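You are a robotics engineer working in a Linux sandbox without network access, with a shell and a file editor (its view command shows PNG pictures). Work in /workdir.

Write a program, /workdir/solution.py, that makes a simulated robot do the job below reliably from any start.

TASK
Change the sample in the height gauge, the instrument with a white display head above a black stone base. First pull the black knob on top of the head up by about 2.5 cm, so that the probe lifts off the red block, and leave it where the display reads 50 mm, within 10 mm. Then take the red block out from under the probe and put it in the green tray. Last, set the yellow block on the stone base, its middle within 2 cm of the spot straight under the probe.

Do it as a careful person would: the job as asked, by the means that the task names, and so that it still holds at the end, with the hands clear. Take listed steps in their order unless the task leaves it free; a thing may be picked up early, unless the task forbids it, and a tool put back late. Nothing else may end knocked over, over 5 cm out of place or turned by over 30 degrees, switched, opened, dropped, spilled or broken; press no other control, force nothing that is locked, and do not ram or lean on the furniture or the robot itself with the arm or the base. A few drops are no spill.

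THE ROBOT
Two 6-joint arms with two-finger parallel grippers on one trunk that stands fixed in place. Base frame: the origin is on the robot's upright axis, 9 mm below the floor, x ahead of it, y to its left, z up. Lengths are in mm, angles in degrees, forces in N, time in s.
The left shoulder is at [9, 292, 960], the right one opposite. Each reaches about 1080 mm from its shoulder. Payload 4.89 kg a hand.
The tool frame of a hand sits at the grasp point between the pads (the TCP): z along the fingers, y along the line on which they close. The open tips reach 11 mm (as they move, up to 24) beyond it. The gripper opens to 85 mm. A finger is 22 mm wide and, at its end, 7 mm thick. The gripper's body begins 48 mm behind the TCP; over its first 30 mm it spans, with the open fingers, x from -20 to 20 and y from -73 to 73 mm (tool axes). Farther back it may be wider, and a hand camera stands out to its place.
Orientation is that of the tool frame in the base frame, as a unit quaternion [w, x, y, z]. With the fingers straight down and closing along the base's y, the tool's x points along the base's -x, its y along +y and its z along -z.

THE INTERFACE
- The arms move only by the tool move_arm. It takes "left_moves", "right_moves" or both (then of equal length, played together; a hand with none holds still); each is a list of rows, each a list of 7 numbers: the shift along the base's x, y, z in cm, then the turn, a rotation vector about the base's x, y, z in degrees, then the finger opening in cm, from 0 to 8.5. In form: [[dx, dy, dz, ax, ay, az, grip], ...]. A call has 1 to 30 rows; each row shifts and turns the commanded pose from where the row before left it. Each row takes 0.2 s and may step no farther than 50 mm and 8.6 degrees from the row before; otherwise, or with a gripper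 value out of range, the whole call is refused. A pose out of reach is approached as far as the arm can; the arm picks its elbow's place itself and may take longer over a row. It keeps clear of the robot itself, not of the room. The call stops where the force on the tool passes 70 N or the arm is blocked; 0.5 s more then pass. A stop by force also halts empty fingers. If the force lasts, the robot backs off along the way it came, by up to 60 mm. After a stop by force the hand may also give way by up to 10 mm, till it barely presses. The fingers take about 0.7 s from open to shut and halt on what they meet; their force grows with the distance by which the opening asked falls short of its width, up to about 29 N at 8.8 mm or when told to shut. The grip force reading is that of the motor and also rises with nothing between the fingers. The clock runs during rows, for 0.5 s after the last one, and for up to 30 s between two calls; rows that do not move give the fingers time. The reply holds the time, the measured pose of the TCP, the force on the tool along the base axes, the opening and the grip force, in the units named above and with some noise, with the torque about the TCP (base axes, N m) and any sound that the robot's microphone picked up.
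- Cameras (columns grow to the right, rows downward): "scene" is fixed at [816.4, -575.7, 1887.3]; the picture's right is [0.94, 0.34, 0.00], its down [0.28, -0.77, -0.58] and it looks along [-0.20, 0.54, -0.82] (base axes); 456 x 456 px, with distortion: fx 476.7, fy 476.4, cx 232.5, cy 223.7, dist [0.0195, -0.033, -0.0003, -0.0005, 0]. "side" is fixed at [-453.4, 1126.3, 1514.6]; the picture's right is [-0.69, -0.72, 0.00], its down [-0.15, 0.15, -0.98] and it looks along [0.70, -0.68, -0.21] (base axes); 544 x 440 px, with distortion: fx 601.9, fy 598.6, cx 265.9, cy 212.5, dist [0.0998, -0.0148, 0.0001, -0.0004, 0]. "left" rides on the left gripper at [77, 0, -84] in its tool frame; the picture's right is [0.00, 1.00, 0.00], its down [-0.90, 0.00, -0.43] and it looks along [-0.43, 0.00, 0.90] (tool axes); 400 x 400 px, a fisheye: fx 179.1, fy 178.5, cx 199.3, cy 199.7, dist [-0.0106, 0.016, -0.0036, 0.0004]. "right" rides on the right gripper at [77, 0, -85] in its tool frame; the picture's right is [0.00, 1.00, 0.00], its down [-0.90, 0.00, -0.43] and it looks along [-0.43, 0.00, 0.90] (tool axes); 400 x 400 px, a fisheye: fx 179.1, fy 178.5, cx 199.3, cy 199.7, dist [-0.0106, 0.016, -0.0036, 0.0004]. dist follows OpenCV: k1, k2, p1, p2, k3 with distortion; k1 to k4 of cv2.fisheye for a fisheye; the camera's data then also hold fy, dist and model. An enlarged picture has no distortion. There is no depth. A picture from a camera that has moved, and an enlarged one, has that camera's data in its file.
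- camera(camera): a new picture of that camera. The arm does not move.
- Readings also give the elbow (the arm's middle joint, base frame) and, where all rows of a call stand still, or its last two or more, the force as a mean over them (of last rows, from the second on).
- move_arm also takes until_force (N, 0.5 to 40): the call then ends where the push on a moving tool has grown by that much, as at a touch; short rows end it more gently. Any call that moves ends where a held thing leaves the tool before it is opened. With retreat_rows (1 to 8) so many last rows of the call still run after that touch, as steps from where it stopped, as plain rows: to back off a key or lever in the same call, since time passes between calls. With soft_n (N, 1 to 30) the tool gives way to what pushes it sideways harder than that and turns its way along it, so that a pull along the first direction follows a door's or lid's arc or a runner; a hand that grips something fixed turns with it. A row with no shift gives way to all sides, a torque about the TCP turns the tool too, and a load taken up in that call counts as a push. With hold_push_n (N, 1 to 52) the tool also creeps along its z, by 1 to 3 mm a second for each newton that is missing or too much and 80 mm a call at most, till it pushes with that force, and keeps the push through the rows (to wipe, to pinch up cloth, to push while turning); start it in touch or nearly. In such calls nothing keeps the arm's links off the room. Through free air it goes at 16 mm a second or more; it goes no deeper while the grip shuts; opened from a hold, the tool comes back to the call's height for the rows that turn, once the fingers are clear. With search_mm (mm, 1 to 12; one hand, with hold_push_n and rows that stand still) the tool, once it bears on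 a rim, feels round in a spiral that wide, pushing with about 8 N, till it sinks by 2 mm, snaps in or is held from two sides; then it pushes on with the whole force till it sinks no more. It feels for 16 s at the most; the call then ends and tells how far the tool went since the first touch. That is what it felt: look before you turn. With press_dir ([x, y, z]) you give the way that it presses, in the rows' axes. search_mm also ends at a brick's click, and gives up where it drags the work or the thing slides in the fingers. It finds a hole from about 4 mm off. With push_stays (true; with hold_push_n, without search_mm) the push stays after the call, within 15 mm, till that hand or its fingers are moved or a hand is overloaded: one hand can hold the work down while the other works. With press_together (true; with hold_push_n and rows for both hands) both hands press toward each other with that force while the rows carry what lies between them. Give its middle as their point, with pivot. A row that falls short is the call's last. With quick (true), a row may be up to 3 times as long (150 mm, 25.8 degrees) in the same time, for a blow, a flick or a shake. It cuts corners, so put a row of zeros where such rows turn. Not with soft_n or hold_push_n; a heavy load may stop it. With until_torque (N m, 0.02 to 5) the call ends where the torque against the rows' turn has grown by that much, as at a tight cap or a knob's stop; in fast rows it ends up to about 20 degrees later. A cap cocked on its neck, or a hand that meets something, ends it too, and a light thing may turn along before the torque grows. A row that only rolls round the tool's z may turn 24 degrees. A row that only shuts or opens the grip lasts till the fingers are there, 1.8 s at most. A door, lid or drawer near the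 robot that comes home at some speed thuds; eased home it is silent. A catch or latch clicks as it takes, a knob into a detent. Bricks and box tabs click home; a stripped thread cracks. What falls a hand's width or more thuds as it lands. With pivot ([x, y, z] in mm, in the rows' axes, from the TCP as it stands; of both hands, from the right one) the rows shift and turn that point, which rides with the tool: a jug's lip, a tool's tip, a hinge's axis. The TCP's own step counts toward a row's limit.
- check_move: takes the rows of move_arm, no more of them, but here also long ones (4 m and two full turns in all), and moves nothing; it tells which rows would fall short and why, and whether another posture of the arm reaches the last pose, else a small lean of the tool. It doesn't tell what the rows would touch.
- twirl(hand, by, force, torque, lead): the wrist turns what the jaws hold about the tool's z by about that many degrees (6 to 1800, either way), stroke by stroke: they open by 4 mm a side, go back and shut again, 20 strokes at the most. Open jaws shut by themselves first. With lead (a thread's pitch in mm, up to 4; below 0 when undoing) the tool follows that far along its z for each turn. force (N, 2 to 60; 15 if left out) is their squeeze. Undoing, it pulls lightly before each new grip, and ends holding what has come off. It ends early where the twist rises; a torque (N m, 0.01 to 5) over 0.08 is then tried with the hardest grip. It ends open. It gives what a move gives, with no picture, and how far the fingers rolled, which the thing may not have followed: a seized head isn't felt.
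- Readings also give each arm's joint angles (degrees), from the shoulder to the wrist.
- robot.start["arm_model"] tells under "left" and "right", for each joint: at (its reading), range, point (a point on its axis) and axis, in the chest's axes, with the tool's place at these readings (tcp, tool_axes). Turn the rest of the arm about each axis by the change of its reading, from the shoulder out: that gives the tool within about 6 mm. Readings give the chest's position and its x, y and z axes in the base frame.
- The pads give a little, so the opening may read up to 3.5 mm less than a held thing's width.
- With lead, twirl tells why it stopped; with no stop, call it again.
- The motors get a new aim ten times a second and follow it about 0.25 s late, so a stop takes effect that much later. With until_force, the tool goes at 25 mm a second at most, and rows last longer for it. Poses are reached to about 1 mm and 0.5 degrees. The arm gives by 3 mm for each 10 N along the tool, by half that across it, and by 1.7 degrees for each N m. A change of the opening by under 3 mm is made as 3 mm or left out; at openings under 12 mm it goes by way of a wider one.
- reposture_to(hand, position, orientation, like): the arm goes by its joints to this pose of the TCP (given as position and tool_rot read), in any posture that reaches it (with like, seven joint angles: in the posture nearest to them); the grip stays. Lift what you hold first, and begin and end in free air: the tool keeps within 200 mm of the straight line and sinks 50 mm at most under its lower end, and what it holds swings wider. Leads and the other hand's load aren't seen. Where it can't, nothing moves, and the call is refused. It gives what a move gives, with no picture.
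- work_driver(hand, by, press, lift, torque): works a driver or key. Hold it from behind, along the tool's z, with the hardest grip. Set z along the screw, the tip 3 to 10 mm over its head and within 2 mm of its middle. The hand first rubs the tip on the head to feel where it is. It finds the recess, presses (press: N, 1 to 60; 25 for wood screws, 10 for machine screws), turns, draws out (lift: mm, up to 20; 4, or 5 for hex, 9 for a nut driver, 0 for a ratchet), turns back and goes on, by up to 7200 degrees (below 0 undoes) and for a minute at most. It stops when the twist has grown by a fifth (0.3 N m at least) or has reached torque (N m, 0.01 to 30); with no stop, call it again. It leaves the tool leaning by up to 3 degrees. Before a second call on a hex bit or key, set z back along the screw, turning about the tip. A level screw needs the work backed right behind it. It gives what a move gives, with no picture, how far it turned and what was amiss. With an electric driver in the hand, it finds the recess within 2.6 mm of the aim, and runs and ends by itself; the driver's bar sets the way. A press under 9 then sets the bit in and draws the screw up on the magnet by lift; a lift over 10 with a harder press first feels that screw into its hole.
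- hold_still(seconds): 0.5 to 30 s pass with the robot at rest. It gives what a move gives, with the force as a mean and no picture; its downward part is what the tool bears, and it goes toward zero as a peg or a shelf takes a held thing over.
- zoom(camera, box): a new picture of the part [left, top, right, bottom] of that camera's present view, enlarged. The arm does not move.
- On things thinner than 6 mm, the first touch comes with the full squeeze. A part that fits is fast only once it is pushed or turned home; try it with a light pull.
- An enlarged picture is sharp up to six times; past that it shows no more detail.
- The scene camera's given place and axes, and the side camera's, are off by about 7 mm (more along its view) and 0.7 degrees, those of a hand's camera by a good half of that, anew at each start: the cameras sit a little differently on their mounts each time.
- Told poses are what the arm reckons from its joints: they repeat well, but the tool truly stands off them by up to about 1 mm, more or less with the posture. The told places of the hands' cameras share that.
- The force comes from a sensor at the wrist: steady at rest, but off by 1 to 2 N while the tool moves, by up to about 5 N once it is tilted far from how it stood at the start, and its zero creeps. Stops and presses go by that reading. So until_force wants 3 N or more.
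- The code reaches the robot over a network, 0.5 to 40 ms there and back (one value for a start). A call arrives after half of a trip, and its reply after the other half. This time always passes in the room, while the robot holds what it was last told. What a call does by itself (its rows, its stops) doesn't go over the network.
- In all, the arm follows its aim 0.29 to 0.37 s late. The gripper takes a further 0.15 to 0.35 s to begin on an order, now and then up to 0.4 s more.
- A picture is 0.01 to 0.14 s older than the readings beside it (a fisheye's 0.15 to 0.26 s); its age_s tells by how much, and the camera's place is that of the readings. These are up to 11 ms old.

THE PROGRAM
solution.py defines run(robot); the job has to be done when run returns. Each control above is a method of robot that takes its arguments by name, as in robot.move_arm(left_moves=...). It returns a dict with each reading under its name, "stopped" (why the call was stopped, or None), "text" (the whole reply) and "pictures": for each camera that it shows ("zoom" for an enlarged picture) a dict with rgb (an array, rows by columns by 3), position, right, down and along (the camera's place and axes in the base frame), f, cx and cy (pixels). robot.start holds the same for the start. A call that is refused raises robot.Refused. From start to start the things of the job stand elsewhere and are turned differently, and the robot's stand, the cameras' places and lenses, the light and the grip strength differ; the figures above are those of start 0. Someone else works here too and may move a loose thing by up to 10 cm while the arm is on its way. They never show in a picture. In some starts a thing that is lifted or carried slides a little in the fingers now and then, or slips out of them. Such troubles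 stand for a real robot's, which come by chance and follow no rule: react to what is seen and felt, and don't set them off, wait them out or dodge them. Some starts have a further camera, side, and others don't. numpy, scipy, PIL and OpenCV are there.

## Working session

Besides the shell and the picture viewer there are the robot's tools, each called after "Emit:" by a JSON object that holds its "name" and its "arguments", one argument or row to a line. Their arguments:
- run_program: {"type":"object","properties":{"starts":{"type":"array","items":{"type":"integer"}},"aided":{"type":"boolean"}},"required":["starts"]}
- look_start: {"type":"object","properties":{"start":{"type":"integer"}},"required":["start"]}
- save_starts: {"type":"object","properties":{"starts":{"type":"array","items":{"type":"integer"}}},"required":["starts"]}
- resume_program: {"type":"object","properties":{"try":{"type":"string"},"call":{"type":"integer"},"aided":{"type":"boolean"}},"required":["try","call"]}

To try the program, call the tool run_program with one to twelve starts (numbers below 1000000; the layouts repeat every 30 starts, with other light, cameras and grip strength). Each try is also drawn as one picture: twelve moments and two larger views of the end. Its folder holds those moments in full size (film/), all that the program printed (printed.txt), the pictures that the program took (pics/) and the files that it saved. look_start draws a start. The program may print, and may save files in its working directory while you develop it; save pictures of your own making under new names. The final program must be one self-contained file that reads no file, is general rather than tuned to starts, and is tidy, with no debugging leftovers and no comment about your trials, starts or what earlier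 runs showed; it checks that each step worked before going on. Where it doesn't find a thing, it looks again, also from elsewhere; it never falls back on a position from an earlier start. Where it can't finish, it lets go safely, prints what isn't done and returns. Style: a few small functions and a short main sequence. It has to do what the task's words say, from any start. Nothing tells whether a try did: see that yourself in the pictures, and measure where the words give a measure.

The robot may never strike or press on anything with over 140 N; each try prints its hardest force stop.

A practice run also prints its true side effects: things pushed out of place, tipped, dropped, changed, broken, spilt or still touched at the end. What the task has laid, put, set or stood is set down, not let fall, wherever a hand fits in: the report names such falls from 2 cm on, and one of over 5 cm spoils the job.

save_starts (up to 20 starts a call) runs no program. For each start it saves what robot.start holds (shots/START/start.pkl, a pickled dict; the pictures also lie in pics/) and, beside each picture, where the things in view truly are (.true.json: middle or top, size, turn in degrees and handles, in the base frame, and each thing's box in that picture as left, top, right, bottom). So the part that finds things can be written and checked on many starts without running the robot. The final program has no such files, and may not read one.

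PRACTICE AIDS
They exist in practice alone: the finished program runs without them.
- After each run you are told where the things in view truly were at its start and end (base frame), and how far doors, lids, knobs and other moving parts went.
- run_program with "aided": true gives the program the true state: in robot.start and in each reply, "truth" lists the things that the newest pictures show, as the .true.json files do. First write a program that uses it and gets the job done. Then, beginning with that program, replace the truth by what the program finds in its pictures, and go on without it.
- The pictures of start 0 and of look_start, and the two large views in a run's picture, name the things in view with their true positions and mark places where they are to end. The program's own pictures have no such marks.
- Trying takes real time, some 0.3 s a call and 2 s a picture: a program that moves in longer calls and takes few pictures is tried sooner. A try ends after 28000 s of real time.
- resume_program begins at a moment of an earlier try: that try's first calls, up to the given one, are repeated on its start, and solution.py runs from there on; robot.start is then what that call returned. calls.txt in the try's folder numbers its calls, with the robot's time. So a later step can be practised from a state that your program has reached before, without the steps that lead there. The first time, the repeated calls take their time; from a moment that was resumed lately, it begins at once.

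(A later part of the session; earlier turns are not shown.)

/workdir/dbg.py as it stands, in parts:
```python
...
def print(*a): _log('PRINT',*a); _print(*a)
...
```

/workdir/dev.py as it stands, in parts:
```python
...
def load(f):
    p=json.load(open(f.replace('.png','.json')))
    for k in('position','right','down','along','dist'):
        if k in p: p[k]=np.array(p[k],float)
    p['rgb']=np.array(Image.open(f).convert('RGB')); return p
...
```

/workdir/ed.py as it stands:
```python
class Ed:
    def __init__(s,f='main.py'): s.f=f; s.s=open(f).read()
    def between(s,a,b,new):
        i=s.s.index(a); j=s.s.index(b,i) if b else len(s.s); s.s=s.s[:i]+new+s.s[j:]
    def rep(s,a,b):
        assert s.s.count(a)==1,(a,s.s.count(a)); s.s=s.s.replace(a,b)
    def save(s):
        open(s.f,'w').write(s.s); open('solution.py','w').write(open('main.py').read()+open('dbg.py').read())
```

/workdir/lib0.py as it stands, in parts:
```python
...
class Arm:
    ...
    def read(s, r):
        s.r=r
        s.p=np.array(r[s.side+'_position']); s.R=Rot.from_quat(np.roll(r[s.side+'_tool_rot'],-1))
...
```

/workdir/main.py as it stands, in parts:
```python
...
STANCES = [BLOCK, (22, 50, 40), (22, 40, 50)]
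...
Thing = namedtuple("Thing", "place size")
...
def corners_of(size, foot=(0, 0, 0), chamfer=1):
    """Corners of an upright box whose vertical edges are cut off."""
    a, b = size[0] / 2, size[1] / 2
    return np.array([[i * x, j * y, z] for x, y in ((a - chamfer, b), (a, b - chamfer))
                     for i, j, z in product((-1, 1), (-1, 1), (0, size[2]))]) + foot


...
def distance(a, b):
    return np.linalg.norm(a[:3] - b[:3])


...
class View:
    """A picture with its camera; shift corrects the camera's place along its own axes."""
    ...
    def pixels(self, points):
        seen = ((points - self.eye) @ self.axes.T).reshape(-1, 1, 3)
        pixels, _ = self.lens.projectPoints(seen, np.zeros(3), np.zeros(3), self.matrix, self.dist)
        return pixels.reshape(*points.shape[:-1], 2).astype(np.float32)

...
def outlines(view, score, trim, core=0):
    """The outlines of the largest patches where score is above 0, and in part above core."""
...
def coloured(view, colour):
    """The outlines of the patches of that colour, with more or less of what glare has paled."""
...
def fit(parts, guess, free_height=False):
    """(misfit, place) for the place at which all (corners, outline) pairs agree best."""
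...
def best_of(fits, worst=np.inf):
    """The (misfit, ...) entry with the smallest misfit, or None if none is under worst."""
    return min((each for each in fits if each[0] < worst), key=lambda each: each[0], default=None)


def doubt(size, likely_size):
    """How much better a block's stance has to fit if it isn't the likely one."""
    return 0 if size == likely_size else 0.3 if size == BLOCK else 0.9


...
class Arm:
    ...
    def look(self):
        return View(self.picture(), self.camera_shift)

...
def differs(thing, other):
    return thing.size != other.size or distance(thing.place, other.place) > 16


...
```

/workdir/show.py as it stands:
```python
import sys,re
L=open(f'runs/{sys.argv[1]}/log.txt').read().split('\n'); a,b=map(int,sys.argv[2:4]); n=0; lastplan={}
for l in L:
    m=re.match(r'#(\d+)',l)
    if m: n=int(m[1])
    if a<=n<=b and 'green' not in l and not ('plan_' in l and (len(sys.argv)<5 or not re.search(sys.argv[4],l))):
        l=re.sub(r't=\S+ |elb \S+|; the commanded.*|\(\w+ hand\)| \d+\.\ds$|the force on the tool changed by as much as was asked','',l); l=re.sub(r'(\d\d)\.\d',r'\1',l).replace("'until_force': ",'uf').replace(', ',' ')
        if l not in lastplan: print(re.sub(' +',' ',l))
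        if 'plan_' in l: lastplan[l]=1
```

```bash
cd /workdir && python3 - <<'E'
import pickle
from main import *
ims=[]
for r,n,c in (('021_start28',119,'yellow'),('022_start48',92,'yellow'),('022_start30',90,'yellow'),('024_start46',66,'red')):
    p=[p for p in pickle.load(open(f'runs/{r}/views.pkl','rb')) if p['n']==n][0]
    v=View(p['pic'],p['shift']); ims.append(p['pic']['rgb'][100:330,85:315])
    x,y=v.pixels(p['things'][c][0][:3]+(0,0,8)).astype(int); print(v.rgb[y-3:y+3,x-8:x+8].mean((0,1)),[round(o.extents.mean(),2) for o in coloured(v,c)])
cv2.imwrite('/tmp/o.png',cv2.resize(np.hstack(ims),None,fx=1.5,fy=1.5)[...,::-1])
E
```

```text
[97.427086 75.729164 24.541666] []
[102.989586  80.270836  26.625   ] []
[84.364586 64.989586 20.614584] []
[77.4375   80.135414 80.65625 ] [np.float64(0.09), np.float64(0.11), np.float64(0.04), np.float64(0.13), np.float64(0.04)]
```

View /tmp/o.png

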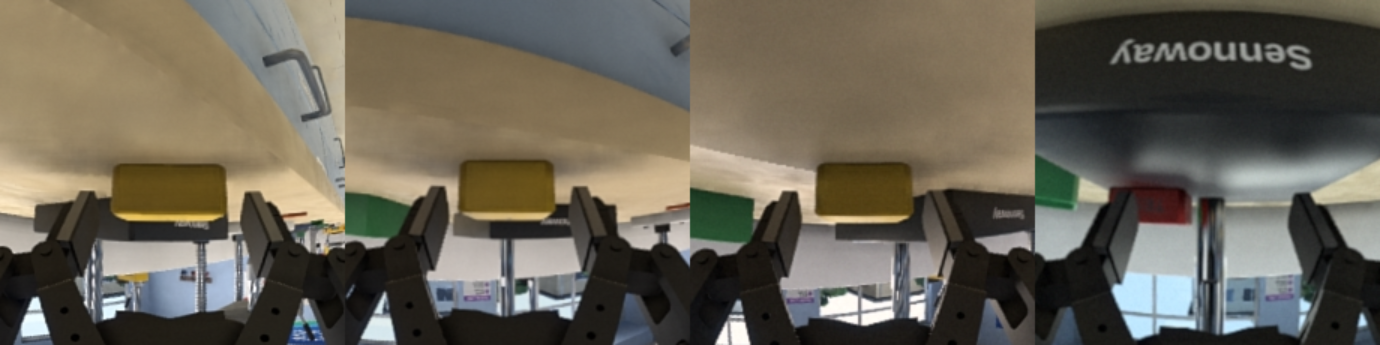

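```bash
cd /workdir && python3 - <<'E'
from ed import Ed
e=Ed()
e.rep("def coloured(view, colour):","def coloured(view, colour, shaded=False):")
e.rep('''    return [seen for level in levels
            for seen in outlines(view, strength - level, trim, core=levels[0] - level)]''','''    core = levels[1 if shaded else 0]
    return [seen for level in levels for seen in outlines(view, strength - level, trim, core - level)]''')
e.rep('''    for seen, size, turn in product(coloured(bench.arm.look(), colour), STANCES, (0, 90)):
        if seen.extents.mean() > 0.07:
            misfit, place = fit([(corners_of(size, chamfer=4), seen)], noted.place + (0, 0, 0, turn))
            if misfit < 1.5:
                found.append((misfit + doubt(size, noted.size), Thing(place, size)))
    if found and differs(best_of(found)[1], noted):
        bench.things[colour] = best_of(found)[1]
''','''    for seen, size, turn in product(coloured(bench.arm.look(), colour, shaded=True), STANCES, (0, 90)):
        if 0.07 < seen.extents.mean() < 0.6:
            misfit, place = fit([(corners_of(size, chamfer=4), seen)], noted.place + (0, 0, 0, turn))
            if distance(place, noted.place) < 150:
                found.append((misfit + doubt(size, noted.size), Thing(place, size)))
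    best = best_of(found, 2.5)
    if best and differs(best[1], noted):
        bench.things[colour] = best[1]
''')
e.save()
E
OMP_NUM_THREADS=1 python3 ev_low.py 012 015 021 022 024 | grep -v "want False got False off . h 22 -> 22 err . 1\.\|start41"; python3 mkres.py 024_start38 right "del bench.things['red']; persist(bench,red_into_tray)"
```

```text
120
012_start15 #67 red want True got True off 49 h 22 -> 22 err 16 1.4 6.1 9.5 0.1s
012_start16 #95 yellow want False got False off 2 h 22 -> 22 err 2 2.2 7.2 10.6 0.1s
012_start17 #66 red want True got True off 54 h 22 -> 22 err 26 2.4 5.9 9.2 0.1s
012_start18 #126 yellow want True got True off 87 h 22 -> 22 err 7 99.0 99.0 99.0 0.1s
012_start4 #95 yellow want True got True off 66 h 22 -> 22 err 9 1.1 7.1 9.9 0.1s
012_start4 #108 yellow want False got False off 2 h 22 -> 22 err 2 99.0 99.0 99.0 0.1s
015_start18 #127 yellow want False got False off 1 h 22 -> 22 err 1 99.0 99.0 99.0 0.1s
015_start4 #114 yellow want False got False off 0 h 22 -> 22 err 0 99.0 99.0 99.0 0.1s
021_start24 #67 red want True got True off 59 h 22 -> 22 err 1 1.7 6.8 10.2 0.1s
021_start27 #82 red want True got True off 57 h 22 -> 22 err 16 1.3 7.0 9.9 0.1s
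021_start28 #119 yellow want False got False off 1 h 22 -> 22 err 1 99.0 99.0 99.0 0.1s
021_start29 #94 yellow want False got False off 2 h 22 -> 22 err 2 99.0 99.0 99.0 0.1s
022_start30 #90 yellow want False got False off 3 h 22 -> 22 err 3 99.0 99.0 99.0 0.1s
022_start31 #95 yellow want False got False off 1 h 22 -> 22 err 1 99.0 99.0 99.0 0.1s
022_start33 #95 yellow want True got True off 54 h 22 -> 22 err 8 1.8 7.5 10.8 0.1s
022_start48 #92 yellow want False got False off 1 h 22 -> 22 err 1 99.0 99.0 99.0 0.1s
022_start48 #107 yellow want False got False off 1 h 22 -> 22 err 1 99.0 99.0 99.0 0.1s
024_start38 #82 red want True got True off 8 h 40 -> 40 err 2 4.6 1.3 4.7 0.1s
024_start39 #65 red want True got True off 34 h 22 -> 22 err 10 1.9 7.8 11.2 0.1s
024_start42 #66 red want True got True off 42 h 22 -> 22 err 15 0.7 6.6 9.9 0.1s
024_start46 #66 red want True got True off 67 h 22 -> 22 err 24 2.3 7.6 10.9 0.1sTraceback (most recent call last):
  File "/workdir/mkres.py", line 5, in <module>
    run_,side=sys.argv[1:3]; n=int(run_.split('start')[1]); b=mk(n)
                                                              ~~^^^
  File "/workdir/mc.py", line 9, in mk
    T=truth(n); r=R(); r.start=start(n); b=Bench(r)
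                               ~~~~~^^^
  File "/workdir/dev.py", line 24, in start
    def start(n): return pickle.load(open(f'shots/{n}/start.pkl','rb'))
                                     ~~~~^^^^^^^^^^^^^^^^^^^^^^^^^^^^^
FileNotFoundError: [Errno 2] No such file or directory: 'shots/38/start.pkl'
```

Emit:
{"name": "resume_program", "arguments": {
  "try": "024_start38",
  "call": 71,
  "aided": true
}}

```text
start 38: the program ran to its end; ended at 1600 s after 724 calls; force stops 0; side effects: sample block tipped; picture: runs/025_start38/film.png
truly, at the start (base frame, mm): height gauge probe middle [1025.0, -310.0, 1068.0], slid to 46.4 (shut 0.0, open 70.0); test block middle [1025.0, -310.0, 901.0], turned -134.0 degrees; finished parts tray middle [997.0, -618.0, 875.0], turned -138.0 degrees; marked drilling block middle [785.0, -413.0, 866.0], turned -66.0 degrees; height gauge anvil top [1025.0, -310.0, 890.0], turned -134.0 degrees; bench vice handle middle [479.0, -565.0, 899.0], turned to 0.0 degrees (shut 0.0, open 360.0); bench vice jaw middle [588.0, -671.0, 936.0], slid to 0.0 (shut 0.0, open 45.0)
truly, at the end (base frame, mm): height gauge probe middle [1025.0, -310.0, 1093.0], slid to 21.8 (shut 0.0, open 70.0); test block middle [961.0, -499.0, 875.0], turned -133.0 degrees; finished parts tray middle [997.0, -618.0, 875.0], turned -138.0 degrees; marked drilling block middle [785.0, -413.0, 866.0], turned -66.0 degrees; height gauge anvil top [1025.0, -310.0, 890.0], turned -134.0 degrees; height gauge middle [1040.0, -324.0, 992.0], turned -134.0 degrees; height gauge zero button middle [1005.0, -291.0, 1051.0], slid to -0.0 (shut 0.0, open 3.0); test bars drawer middle [1083.0, -261.0, 717.0], slid to 0.0 (shut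 0.0, open 340.0); bench vice jaw middle [588.0, -671.0, 936.0], slid to 0.0 (shut 0.0, open 45.0)
truly, parts that move: height gauge probe slides from 0 (shut) to 70 (open) mm: 46.4 at the start, 21.7 to 46.6 on the way, 21.8 at the end; bench vice handle turns from 0 (shut) to 360 (open) degrees: 0 at the start, 0 to 0 on the way, 0 at the end; bench vice jaw slides from 0 (shut) to 45 (open) mm: 0 at the start, 0 to 0 on the way, 0 at the end; height gauge zero button slides from 0 (shut) to 3 (open) mm: -0 at the start, -0 to -0 on the way, -0 at the end; bend tester lever turns from 0 (shut) to 70 (open) degrees: -0 at the start, -0 to -0 on the way, -0 at the end; test bars drawer slides from 0 (shut) to 340 (open) mm: 0 at the start, 0 to 0 on the way, 0 at the end; bend tester ram slides from 0 (shut) to 50 (open) mm: -0 at the start, -0 to -0 on the way, -0 at the end; nozzles drawer slides from 0 (shut) to 340 (open) mm: 0 at the start, 0 to 0 on the way, 0 at the end
Trying again: the gauge isn't to be seen
Trying again: the gauge isn't to be seen
Trying again: the gauge isn't to be seen
Trying again: the gauge isn't to be seen
Trying again: the gauge isn't to be seen
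Trying again: the gauge isn't to be seen
Trying again: the gauge isn't to be seen
Trying again: the gauge isn't to be seen
Trying again: the gauge isn't to be seen
Trying again: the gauge isn't to be seen
Trying again: the gauge isn't to be seen
Trying again: the gauge isn't to be seen
Trying again: the gauge isn't to be seen
Trying again: the gauge isn't to be seen
Trying again: the gauge isn't to be seen
Trying again: the gauge isn't to be seen
Trying again: the gauge isn't to be seen
Trying again: the gauge isn't to be seen
Trying again: the gauge isn't to be seen
Trying again: the gauge isn't to be seen
Not done: raising the probe to 50 mm; putting the red block in the tray; setting the yellow block under the probe (it didn't come right after many attempts)
```

```bash
cd /workdir && python3 show.py 025_start38 0 200 "tray right|grasp right|free"
```

```text
#2 camera left
#3 left 5r [387 -19 1300] F [0.8 0.7 0.4] o 85 
#5 camera left
#6 left 8r [387 -19 1300] F [0.3 0.2 0.3] o 85 
#8 camera left
#9 left 4r [387 -19 1300] F [0.3 0.6 0.3] o 85 
 camera_shift [ 0.7 -3.4 -0.1]
#11 camera right
#12 right 5r [953 -514 946] F [-0.2 0.0 -0.2] o 85 
#14 camera right
#15 right 8r [953 -515 946] F [-0.3 0.3 -0.1] o 85 
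#17 camera right
#18 right 4r [953 -515 946] F [-0.2 0.0 0.1] o 85 
 camera_shift [-1.1 -1.9 -3.4]
#19 camera scene
#20 left 8r [520 -55 1343] F [-1.8 -1.8 -0.7] o 85 
#22 camera left
#23 left 4r [453 -37 1322] F [0.1 -0.9 0.3] o 85 
#24 left 4r [387 -20 1300] F [0.2 0.3 0.2] o 85 
#25 right 12r [959 -362 917] F [-0.4 0.0 0.6] o 85 
#27 camera right
 find_bench 839065706419612
 find_gauge None
#28 right 12r [953 -515 945] F [-0.5 -0.1 -0.1] o 85 
#29 left 9r [512 39 1344] F [-0.9 -1.5 -0.4] o 85 
#31 camera left
#32 left 9r [387 -19 1300] F [0.1 0.3 0.4] o 85 
#33 right 3r [952 -486 931] F [-0.1 -0.9 -0.1] o 85 
#34 right 2r [950 -457 917] F [-0.4 -0.8 0.3] o 85 
#36 camera right
 find_bench 839046270212683
 find_gauge None
#37 right 5r [953 -515 946] F [0.2 0.3 -0.3] o 85 
#38 left 13r [476 -125 1344] F [-0.9 -1.4 0.3] o 85 
#40 camera left
#41 left 13r [387 -20 1301] F [0.8 -0.2 0.4] o 85 
#42 right 19r [915 -291 917] F [-0.5 0.4 0.8] o 85 
#44 camera right
 find_bench 839143466228553
 find_gauge None
#45 right 19r [954 -515 945] F [-0.6 -0.1 0.3] o 85 
#46 left 14r [455 101 1343] F [-0.5 -1.3 -0.2] o 85 
#48 camera left
#49 left 14r [387 -19 1300] F [0.5 0.8 -0.2] o 85 
#50 right 5r [894 -519 917] F [-0.3 -0.6 0.0] o 85 
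#52 camera right
 find_bench 839143466228553
 find_gauge None
PRINT Trying again: the gauge isn't to be seen
#53 camera scene
#54 right 5r [953 -515 946] F [-0.2 -0.3 -0.4] o 85 
#55 left 8r [520 -54 1344] F [-1.4 -2.1 -0.1] o 85 
#57 camera left
#58 left 4r [453 -37 1322] F [-0.5 -0.7 -0.7] o 85 
#59 left 4r [387 -19 1300] F [0.5 0.1 0.3] o 85 
#60 right 12r [960 -362 916] F [-0.8 0.4 0.5] o 85 
#62 camera right
 find_bench 832745640705692
 find_gauge None
#63 right 12r [953 -515 945] F [0.1 0.1 -0.3] o 85 
#64 left 9r [513 39 1344] F [-0.7 -2.3 -0.2] o 85 
#66 camera left
#67 left 9r [386 -20 1301] F [0.7 0.5 0.0] o 85 
#68 right 5r [950 -457 917] F [-0.4 -0.3 0.3] o 85 
#70 camera right
 find_bench 832745640705692
 find_gauge None
#71 right 5r [954 -514 946] F [-0.3 -0.1 -0.3] o 85 
#72 left 13r [476 -125 1344] F [-1.0 -1.7 -0.4] o 85 
#74 camera left
#75 left 13r [387 -20 1301] F [0.3 0.6 0.3] o 85 
#76 right 19r [913 -292 917] F [-0.9 0.4 1.2] o 85 
#78 camera right
 find_bench 835356967093454
 find_gauge None
#79 right 10r [934 -403 931] F [-0.7 0.4 0.5] o 85 
#80 right 10r [953 -514 946] F [-0.6 0.1 0.0] o 85 
#81 left 7r [420 40 1323] F [0.3 -0.5 0.2] o 85 
#82 left 7r [456 100 1344] F [-1.1 -1.7 0.3] o 85 
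#84 camera left
#85 left 14r [387 -20 1300] F [0.2 0.3 0.2] o 85 
#86 right 5r [894 -519 916] F [-0.5 -0.3 0.2] o 85 
#88 camera right
 find_bench 835356967093454
 find_gauge None
PRINT Trying again: the gauge isn't to be seen
#89 camera scene
#90 right 5r [953 -515 946] F [-0.5 0.0 0.2] o 85 
#91 left 8r [520 -54 1344] F [-1.2 -1.6 -0.4] o 85 
#93 camera left
#94 left 8r [387 -19 1300] F [0.3 0.2 0.0] o 85 
#95 right 12r [959 -362 917] F [-0.7 0.1 0.8] o 85 
#97 camera right
 find_bench None
#98 right 12r [953 -515 946] F [-0.2 0.2 -0.2] o 85 
#99 left 9r [512 38 1343] F [-1.3 -1.9 -0.5] o 85 
#101 camera left
#102 left 9r [387 -18 1300] F [-0.4 0.2 0.3] o 85 
#103 right 5r [951 -457 917] F [-0.5 -0.1 0.1] o 85 
#105 camera right
 find_bench 836941734402606
 find_gauge None
#106 right 5r [953 -515 945] F [-1.0 -0.4 0.2] o 85 
#107 left 13r [475 -126 1344] F [-1.5 -1.7 -0.7] o 85 
#109 camera left
#110 left 13r [387 -20 1300] F [0.8 0.6 0.7] o 85 
#111 right 19r [913 -293 917] F [-0.7 0.5 0.9] o 85 
#113 camera right
 find_bench 836941734402606
 find_gauge None
#114 right 19r [953 -515 946] F [-0.3 0.1 0.3] o 85 
#115 left 14r [456 100 1345] F [-0.1 -1.1 -0.1] o 85 
#117 camera left
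#118 left 14r [387 -18 1300] F [0.8 0.3 -0.1] o 85 
#119 right 3r [923 -517 931] F [0.9 -0.7 0.7] o 85 
#120 right 3r [894 -518 917] F [0.1 -0.2 0.8] o 85 
#122 camera right
 find_bench 836941734402606
 find_gauge None
PRINT Trying again: the gauge isn't to be seen
#123 camera scene
#124 right 5r [953 -514 945] F [-0.4 0.2 -0.1] o 85 
#125 left 8r [520 -55 1343] F [-1.4 -2.6 -0.5] o 85 
#127 camera left
#128 left 4r [454 -37 1322] F [0.1 -1.2 0.2] o 85 
#129 left 4r [387 -19 1300] F [0.5 0.5 0.2] o 85 
#130 right 12r [959 -362 916] F [-0.9 -0.1 1.0] o 85 
#132 camera right
 find_bench None
#133 right 12r [953 -515 945] F [-0.8 0.0 -0.2] o 85 
#134 left 9r [512 38 1344] F [-0.7 -2.2 -0.4] o 85 
#136 camera left
#137 left 9r [387 -18 1300] F [0.8 0.2 0.2] o 85 
#138 right 5r [951 -457 917] F [-0.8 -0.2 0.1] o 85 
#140 camera right
 find_bench 835102606305943
 find_gauge None
#141 right 5r [953 -514 945] F [-0.3 -0.1 -0.4] o 85 
#142 left 13r [476 -125 1344] F [-1.6 -1.2 0.0] o 85 
#144 camera left
#145 left 13r [387 -19 1300] F [0.5 -0.5 -0.2] o 85 
#146 right 19r [914 -292 917] F [-0.8 0.7 1.0] o 85 
#148 camera right
 find_bench 835102606305943
 find_gauge None
#149 right 19r [953 -514 945] F [0.0 0.0 -0.2] o 85 
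#150 left 14r [456 99 1344] F [-0.5 -0.8 0.0] o 85 
#152 camera left
#153 left 14r [387 -18 1300] F [0.5 -0.3 0.2] o 85 
#154 right 5r [895 -518 917] F [0.6 -0.4 0.5] o 85 
#156 camera right
 find_bench 835102606305943
 find_gauge None
PRINT Trying again: the gauge isn't to be seen
#157 camera scene
#158 right 3r [923 -517 932] F [-0.5 -0.3 0.1] o 85 
#159 right 3r [954 -514 946] F [-0.2 -0.3 0.6] o 85 
#160 left 8r [521 -55 1344] F [-1.6 -1.9 -0.5] o 85 
#162 camera left
#163 left 8r [387 -20 1300] F [0.5 0.5 0.0] o 85 
#164 right 12r [958 -363 916] F [-0.2 -0.4 1.2] o 85 
#166 camera right
 find_bench None
#167 right 12r [954 -514 946] F [0.5 -0.1 -0.1] o 85 
#168 left 9r [512 39 1344] F [-1.0 -2.1 -0.6] o 85 
#170 camera left
#171 left 9r [387 -19 1300] F [0.3 0.2 0.7] o 85 
#172 right 5r [950 -457 916] F [-0.1 -0.6 0.2] o 85 
#174 camera right
 find_bench 850853971473692
 find_gauge None
#175 right 5r [953 -515 946] F [0.1 0.4 -0.1] o 85 
#176 left 13r [476 -126 1344] F [-1.7 -1.6 0.3] o 85 
#178 camera left
#179 left 13r [386 -19 1300] F [0.5 0.4 0.0] o 85 
#180 right 19r [913 -293 917] F [-0.6 0.0 0.8] o 85 
#182 camera right
 find_bench 850028656058404
 find_gauge None
#183 right 19r [954 -514 946] F [0.2 -0.1 -0.4] o 85 
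#184 left 14r [456 100 1343] F [0.2 -0.8 -0.2] o 85 
#186 camera left
#187 left 14r [387 -20 1301] F [0.6 0.3 -0.2] o 85 
#188 right 5r [893 -518 916] F [-0.1 -0.9 0.4] o 85 
#190 camera right
 find_bench 850028656058404
 find_gauge None
PRINT Trying again: the gauge isn't to be seen
#191 camera scene
#192 right 5r [953 -515 945] F [-0.5 -0.5 0.0] o 85 
#193 left 8r [520 -54 1343] F [-1.3 -1.7 -0.2] o 85 
#195 camera left
#196 left 8r [387 -20 1300] F [0.8 0.7 -0.1] o 85 
#197 right 12r [959 -363 917] F [-0.6 0.3 0.3] o 85 
#199 camera right
 find_bench 837608493753033
 find_gauge None
#200 right 12r [953 -515 945] F [-0.6 -0.1 0.0] o 85 
```

Emit:
{"name": "save_starts", "arguments": {
  "starts": [38]
}}

```text
shots/38: start.pkl, pics/000_scene.true.json, pics/000_right.true.json, pics/000_left.true.json, pics/000_side.true.json
```

```bash
cd /workdir && python3 mkres.py 024_start38 right "del bench.things['red']; persist(bench,red_into_tray)" && tail -3 solution.py | cut -c1-150
```

```text
    bench.first_places=[t.place for t in bench.things.values()]
    del bench.things['red']; persist(bench,red_into_tray)
_run=_resume
```

Emit:
{"name": "resume_program", "arguments": {
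  "try": "024_start38",
  "call": 71,
  "aided": true
}}

```text
start 38: the program ran to its end; ended at 157 s after 35 calls; force stops 0; side effects: sample block tipped; picture: runs/027_start38/film.png
truly, at the start (base frame, mm): height gauge probe middle [1025.0, -310.0, 1068.0], slid to 46.4 (shut 0.0, open 70.0); test block middle [1025.0, -310.0, 901.0], turned -134.0 degrees; finished parts tray middle [997.0, -618.0, 875.0], turned -138.0 degrees; marked drilling block middle [785.0, -413.0, 866.0], turned -66.0 degrees; height gauge anvil top [1025.0, -310.0, 890.0], turned -134.0 degrees; bench vice handle middle [479.0, -565.0, 899.0], turned to 0.0 degrees (shut 0.0, open 360.0); bench vice jaw middle [588.0, -671.0, 936.0], slid to 0.0 (shut 0.0, open 45.0)
truly, at the end (base frame, mm): height gauge probe middle [1025.0, -310.0, 1093.0], slid to 21.8 (shut 0.0, open 70.0); test block middle [994.0, -634.0, 870.0], turned -88.0 degrees; finished parts tray middle [997.0, -618.0, 875.0], turned -138.0 degrees; marked drilling block middle [785.0, -413.0, 866.0], turned -66.0 degrees; height gauge anvil top [1025.0, -310.0, 890.0], turned -134.0 degrees; height gauge middle [1040.0, -324.0, 992.0], turned -134.0 degrees; height gauge zero button middle [1005.0, -291.0, 1051.0], slid to -0.0 (shut 0.0, open 3.0); bench vice jaw middle [588.0, -671.0, 936.0], slid to 0.0 (shut 0.0, open 45.0)
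truly, parts that move: height gauge probe slides from 0 (shut) to 70 (open) mm: 46.4 at the start, 21.8 to 46.4 on the way, 21.8 at the end; bench vice handle turns from 0 (shut) to 360 (open) degrees: 0 at the start, 0 to 0 on the way, 0 at the end; bench vice jaw slides from 0 (shut) to 45 (open) mm: 0 at the start, 0 to 0 on the way, 0 at the end; height gauge zero button slides from 0 (shut) to 3 (open) mm: -0 at the start, -0 to -0 on the way, -0 at the end; test bars drawer slides from 0 (shut) to 340 (open) mm: 0 at the start, 0 to 0 on the way, 0 at the end; nozzles drawer slides from 0 (shut) to 340 (open) mm: 0 at the start, 0 to 0 on the way, 0 at the end
Trying again: the red block doesn't lie as it seemed to
```

```bash
cd /workdir && python3 show.py 026_start38 0 200 "tray right|grasp right|free" | grep -v "camera" | sed 's/ F \[[^]]*\]//' | head -70
```

```text
Traceback (most recent call last):
  File "/workdir/show.py", line 2, in <module>
    L=open(f'runs/{sys.argv[1]}/log.txt').read().split('\n'); a,b=map(int,sys.argv[2:4]); n=0; lastplan={}
      ~~~~^^^^^^^^^^^^^^^^^^^^^^^^^^^^^^^
FileNotFoundError: [Errno 2] No such file or directory: 'runs/026_start38/log.txt'
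```

```bash
cd /workdir && python3 show.py 027_start38 0 200 "tray right|grasp right|free" | grep -v "camera" | sed 's/ F \[[^]]*\]//' | head -60; python3 - <<'E'
import pickle
from main import *
ims=[]
def crop(r,ns,name='test block'):
    for p in pickle.load(open(f'runs/{r}/views.pkl','rb')):
        if p['kind']=='camera' and p['cam']!='scene' and (ns is None or p['n'] in ns):
            v=View(p['pic'],p['shift']); x,y=v.pixels(np.array(p['T'][name]['centre'])).astype(int)
            im=np.pad(p['pic']['rgb'],((60,60),(60,60),(0,0)))[y:y+120,x:x+120]
            im=cv2.resize(im[::-1,::-1],(240,240),interpolation=cv2.INTER_CUBIC); cv2.putText(im,f"{r[-2:]} #{p['n']}",(3,15),0,.5,(255,255,255)); ims.append(im)
crop('024_start38',[59,60,65,66]); crop('027_start38',None); crop('024_start41',[60,76,83,86,131,141,146])
while len(ims)%6: ims.append(ims[0]*0)
cv2.imwrite('/tmp/o.png',np.vstack([np.hstack(ims[i:i+6]) for i in range(0,len(ims),6)])[...,::-1])
E
```

```text
 spot red True [ 972 -506. 855. -45] (40 50 22) ERR [11 -7. 0. -2.8]
 plan_tray right -5.2 [ 999 -632 886. -43 46. ]
 plan_grasp right -1.4 [ 965 -498 882. -45 46. ]
#3 right 2r [985 -520 984] o 0.0 
 spot red True [ 968 -504 855. -43] (40 50 22) ERR [ 7.6 -5.9 0. -0.1]
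 plan_grasp right -1.3 [ 961 -498. 882. -43 46. ]
#6 right 7r [986 -520 985] o 72 
#7 right 3r [929 -468 923] o 72 
 seen_otherwise True
PRINT Trying again: the red block doesn't lie as it seemed to
 spot red True [ 958 -496 855. -42. ] (22 50 40) ERR [-2.5 2.9 0. 1. ]
 plan_tray right -2.9 [1000 -623 886. -42 46. ]
 plan_grasp right -1.4 [ 951. -489 882. -42. 46. ]
#12 right 3r [973 -509 984] o 72 
 spot red True [ 960 -497 855. -42] (22 50 40) ERR [-0.9 1.4 0. 0.4]
 plan_grasp right -1.4 [ 952 -490 882. -42 46. ]
#15 right 7r [973 -509 984] o 72 
#16 right 3r [920 -461 924] o 72 
 seen_otherwise False
#19 right 3r {uf6} [952 -490 881] o 72 
 seen_otherwise False
#22 right 7r [952 -490 881] o 50 
 ~ test [962 -499 875] -133 [855 895]
#23 right 7r [953 -490 936] o 50 
 ~ test [962 -499 930] -133 [910 950]
 plan_tray right -31 [ 974 -637. 886. 1.7 13. ]
#24 right 12r [974 -636 970] o 50 
 ~ test [980 -637 959] -88 [936 981]
 plan_tray right -31 [ 974 -634 886. 1.8 13. ]
#27 right 1r [974 -635 966] o 50 
 ~ test [980 -636 954] -88 [931 977]
#28 right 1r [975 -634 961] o 50 
 ~ test [981 -634 949] -88 [926 972]
#29 right 11r {uf6} [975 -633 919] o 50 
 ~ test [981 -634 907] -88 [884 930]
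#30 right 30r {uf4} [975 -633 893] o 50 stopped in row 30 : 
 ~ test [982 -634 882] -88 [859 904]
#31 right 7r [975 -633 893] o 72 
 ~ test [994 -634 870] -88 [859 881]
#32 right 3r {uf10} [959 -634 961] o 72 
#33 right 2r [960 -635 1020] o 72 
 spot red True [ 993. -633 859. 2.3] (40 50 22) ERR [-1. 0.5 0. 0.3]
```

View /tmp/o.png

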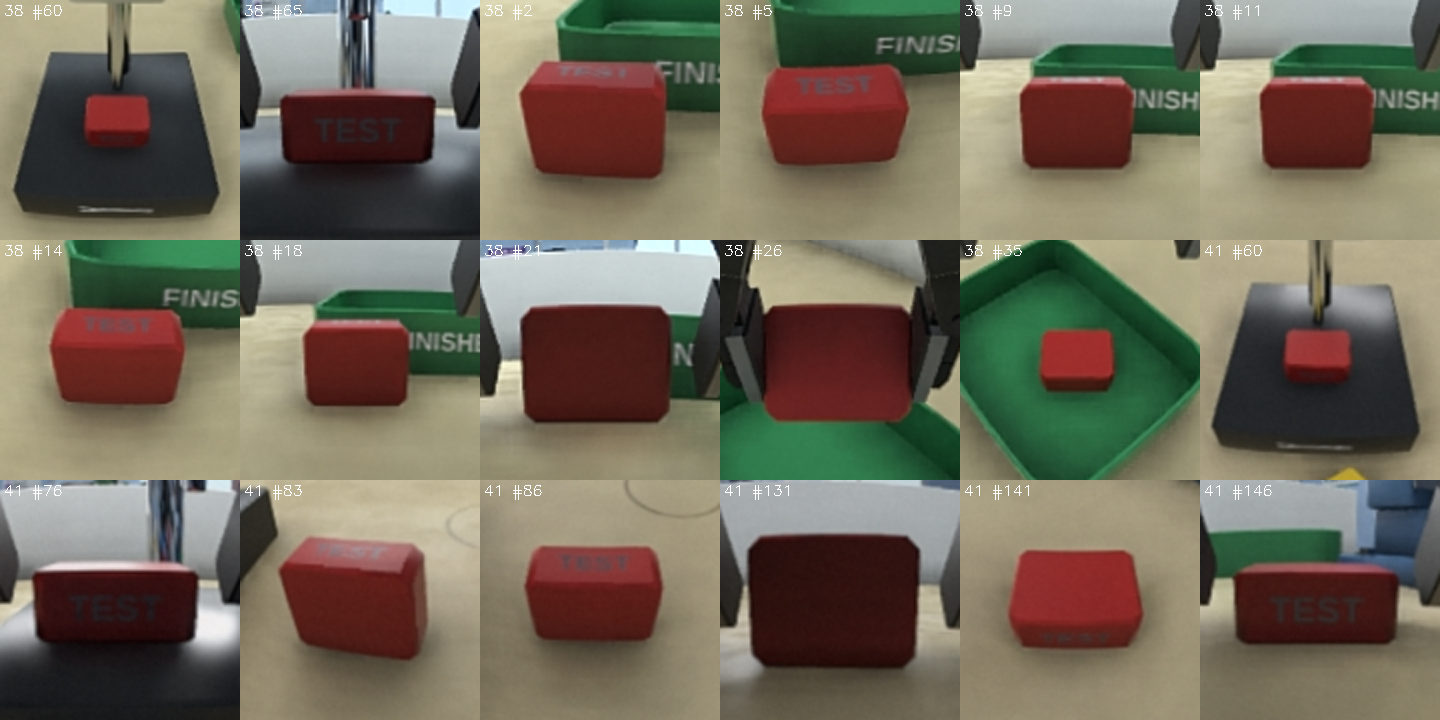

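```bash
cd /workdir && cat > slips.py <<'E'
import glob,re,sys,numpy as np
for f in sorted(sum([glob.glob(f'runs/{a}*/log.txt') for a in sys.argv[1:]],[])):
    L=open(f).read().split('\n'); P=None; last={}
    for i,l in enumerate(L):
        m=re.match(r'#(\d+) t=\S+ (\w+) (\d+)r .*?\[([-\d.]+), ([-\d.]+), ([-\d.]+)\] F .* o ([\d.]+)',l); n=re.match(r'   ~ (\w+) \[(.*?)\] (\S+) \[(.*?)\]',l)
        if m:
            p=np.array([float(m[k]) for k in(4,5,6)])
            if 'left the tool' in l:
                n2=re.match(r'   ~ (\w+) \[(.*?)\] (\S+) \[(.*?)\]',L[i+1]); c0,y0,h0=last[n2[1]]; c=np.array(eval(n2[2])); off=(c0-P)[:2]; u=off/np.linalg.norm(off)
                print(f[5:-8],'#'+m[1],m[2],n2[1],'open',O,f'ahead {np.linalg.norm(off):.0f} down {P[2]-c0[2]:.0f} h0 {h0:.0f} moved {np.linalg.norm(p-P):.0f} -> h {np.ptp(eval(n2[4])):.0f} fwd {(c-p)[:2]@u-np.linalg.norm(off):.0f} side {(c-p)[:2]@[-u[1],u[0]]:.0f} dyaw {float(n2[3])-y0:.0f}')
            P=p; O=m[7]
        if n: last[n[1]]=(np.array(eval(n[2])),float(n[3]),np.ptp(eval(n[4])))
E
python3 slips.py 0 2>&1 | tail -20
```

```text
009_start4 #86 right mark open 40.0 ahead 13 down 17 h0 22 moved 68 -> h 22 fwd -35 side -30 dyaw 17
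011_start10 #90 right mark open 49.9 ahead 11 down 17 h0 22 moved 134 -> h 22 fwd -40 side -35 dyaw -9
011_start7 #69 left test open 50.0 ahead 9 down 18 h0 24 moved 111 -> h 22 fwd -22 side 37 dyaw 1
011_start7 #107 left mark open 40.0 ahead 7 down 16 h0 22 moved 52 -> h 22 fwd -7 side -1 dyaw -1
015_start4 #74 right test open 49.9 ahead 10 down 17 h0 23 moved 316 -> h 22 fwd -45 side 32 dyaw -43
022_start37 #100 left mark open 50.4 ahead 11 down 17 h0 22 moved 54 -> h 22 fwd -2 side -4 dyaw 2
022_start37 #113 left mark open 50.0 ahead 12 down 16 h0 22 moved 47 -> h 22 fwd 1 side -1 dyaw 0
022_start37 #127 left mark open 50.0 ahead 11 down 16 h0 22 moved 54 -> h 22 fwd 2 side -0 dyaw 0
022_start48 #95 right mark open 39.9 ahead 11 down 16 h0 22 moved 70 -> h 22 fwd -49 side -22 dyaw -5
024_start38 #70 right test open 50.0 ahead 13 down 17 h0 22 moved 62 -> h 40 fwd -18 side 17 dyaw -1
024_start41 #80 left test open 50.1 ahead 9 down 17 h0 22 moved 239 -> h 40 fwd -19 side 36 dyaw -8
024_start41 #134 left test open 50.1 ahead 1 down 8 h0 40 moved 126 -> h 22 fwd -76 side -19 dyaw -30
024_start45 #73 right test open 50.0 ahead 11 down 15 h0 23 moved 158 -> h 22 fwd -8 side 8 dyaw -33
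```

```bash
cd /workdir && python3 mkres.py 024_start38 right "arm=bench.arm; arm.reach(shifted(arm.pose,6)); pose=arm.pose; arm.set_grip(SHUT); arm.held=USUAL_HOLD; del bench.things['red']; [arm.reach(w,pace=8) for w in way_out(bench,pose)]; persist(bench,red_into_tray)" && echo built
```

```text
built
```

Emit:
{"name": "resume_program", "arguments": {
  "try": "024_start38",
  "call": 65,
  "aided": true
}}

```text
start 38: the program ran to its end; ended at 157 s after 43 calls; force stops 0; side effects: sample block tipped; picture: runs/028_start38/film.png
truly, at the start (base frame, mm): height gauge probe middle [1025.0, -310.0, 1068.0], slid to 46.4 (shut 0.0, open 70.0); test block middle [1025.0, -310.0, 901.0], turned -134.0 degrees; finished parts tray middle [997.0, -618.0, 875.0], turned -138.0 degrees; marked drilling block middle [785.0, -413.0, 866.0], turned -66.0 degrees; height gauge anvil top [1025.0, -310.0, 890.0], turned -134.0 degrees; bench vice handle middle [479.0, -565.0, 899.0], turned to 0.0 degrees (shut 0.0, open 360.0); bench vice jaw middle [588.0, -671.0, 936.0], slid to 0.0 (shut 0.0, open 45.0)
truly, at the end (base frame, mm): height gauge probe middle [1025.0, -310.0, 1093.0], slid to 21.8 (shut 0.0, open 70.0); test block middle [968.0, -635.0, 879.0], turned -89.0 degrees; finished parts tray middle [997.0, -618.0, 875.0], turned -138.0 degrees; marked drilling block middle [785.0, -413.0, 866.0], turned -66.0 degrees; height gauge anvil top [1025.0, -310.0, 890.0], turned -134.0 degrees; height gauge middle [1040.0, -324.0, 992.0], turned -134.0 degrees; height gauge zero button middle [1005.0, -291.0, 1051.0], slid to -0.0 (shut 0.0, open 3.0); bench vice jaw middle [588.0, -671.0, 936.0], slid to 0.0 (shut 0.0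, open 45.0)
truly, parts that move: height gauge probe slides from 0 (shut) to 70 (open) mm: 46.4 at the start, 21.7 to 46.6 on the way, 21.8 at the end; bench vice handle turns from 0 (shut) to 360 (open) degrees: 0 at the start, 0 to 0 on the way, 0 at the end; bench vice jaw slides from 0 (shut) to 45 (open) mm: 0 at the start, 0 to 0 on the way, 0 at the end; height gauge zero button slides from 0 (shut) to 3 (open) mm: -0 at the start, -0 to -0 on the way, -0 at the end; bend tester lever turns from 0 (shut) to 70 (open) degrees: -0 at the start, -0 to -0 on the way, -0 at the end; test bars drawer slides from 0 (shut) to 340 (open) mm: 0 at the start, 0 to 0 on the way, 0 at the end; bend tester ram slides from 0 (shut) to 50 (open) mm: -0 at the start, -0 to -0 on the way, -0 at the end; nozzles drawer slides from 0 (shut) to 340 (open) mm: 0 at the start, 0 to 0 on the way, 0 at the end
Trying again: the block slipped out of the fingers
Trying again: the red block doesn't lie as it seemed to
```

```bash
cd /workdir && python3 slips.py 028
```

```text
028_start38 #6 right test open 50.0 ahead 7 down 16 h0 22 moved 59 -> h 40 fwd -59 side 10 dyaw 3
```

```bash
cd /workdir && cat > crops.py <<'E'
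import pickle,sys
from main import *
ims=[]
for a in sys.argv[1:]:
    r,c,ns=a.split(':'); name={'r':'test block','y':'marked drilling block'}[c]; lo,hi=map(int,ns.split('-'))
    for p in pickle.load(open(f'runs/{r}/views.pkl','rb')):
        if p['kind']=='camera' and p['cam']!='scene' and lo<=p['n']<=hi:
            v=View(p['pic'],p['shift']); x,y=v.pixels(np.array(p['T'][name]['centre'])).astype(int).clip(0,399)
            im=np.pad(p['pic']['rgb'],((60,60),(60,60),(0,0)))[y:y+120,x:x+120]
            im=cv2.resize(im[::-1,::-1],(200,200),interpolation=cv2.INTER_CUBIC); cv2.putText(im,f"{r[:3]} #{p['n']}",(3,15),0,.5,(255,255,255)); ims.append(im)
while len(ims)%6: ims.append(ims[0]*0)
cv2.imwrite('/tmp/o.png',np.vstack([np.hstack(ims[i:i+6]) for i in range(0,len(ims),6)])[...,::-1])
E
python3 crops.py 028_start38:r:6-16 022_start37:y:88-108 022_start48:y:96-104; python3 show.py 028_start38 4 9 | sed 's/ F \[[^]]*\]//'
```

```text
#4 right 7r [977 -263 935] o 50 
 ~ test [983 -268 920] -134 [908 931]
#5 right 11r [930 -462 947] o 50 
 ~ test [935 -468 931] -132 [920 942]
#6 right 9r [954 -516 946] o 0.0 stopped in row 4 : the held thing left the tool
 ~ test [928 -471 875] -129 [855 895]
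PRINT Trying again: the block slipped out of the fingers
#9 camera right
 spot red True [ 937 -476 855. -41] (40 50 22) ERR [ 9.7 -5.2 0. -2.8]
```

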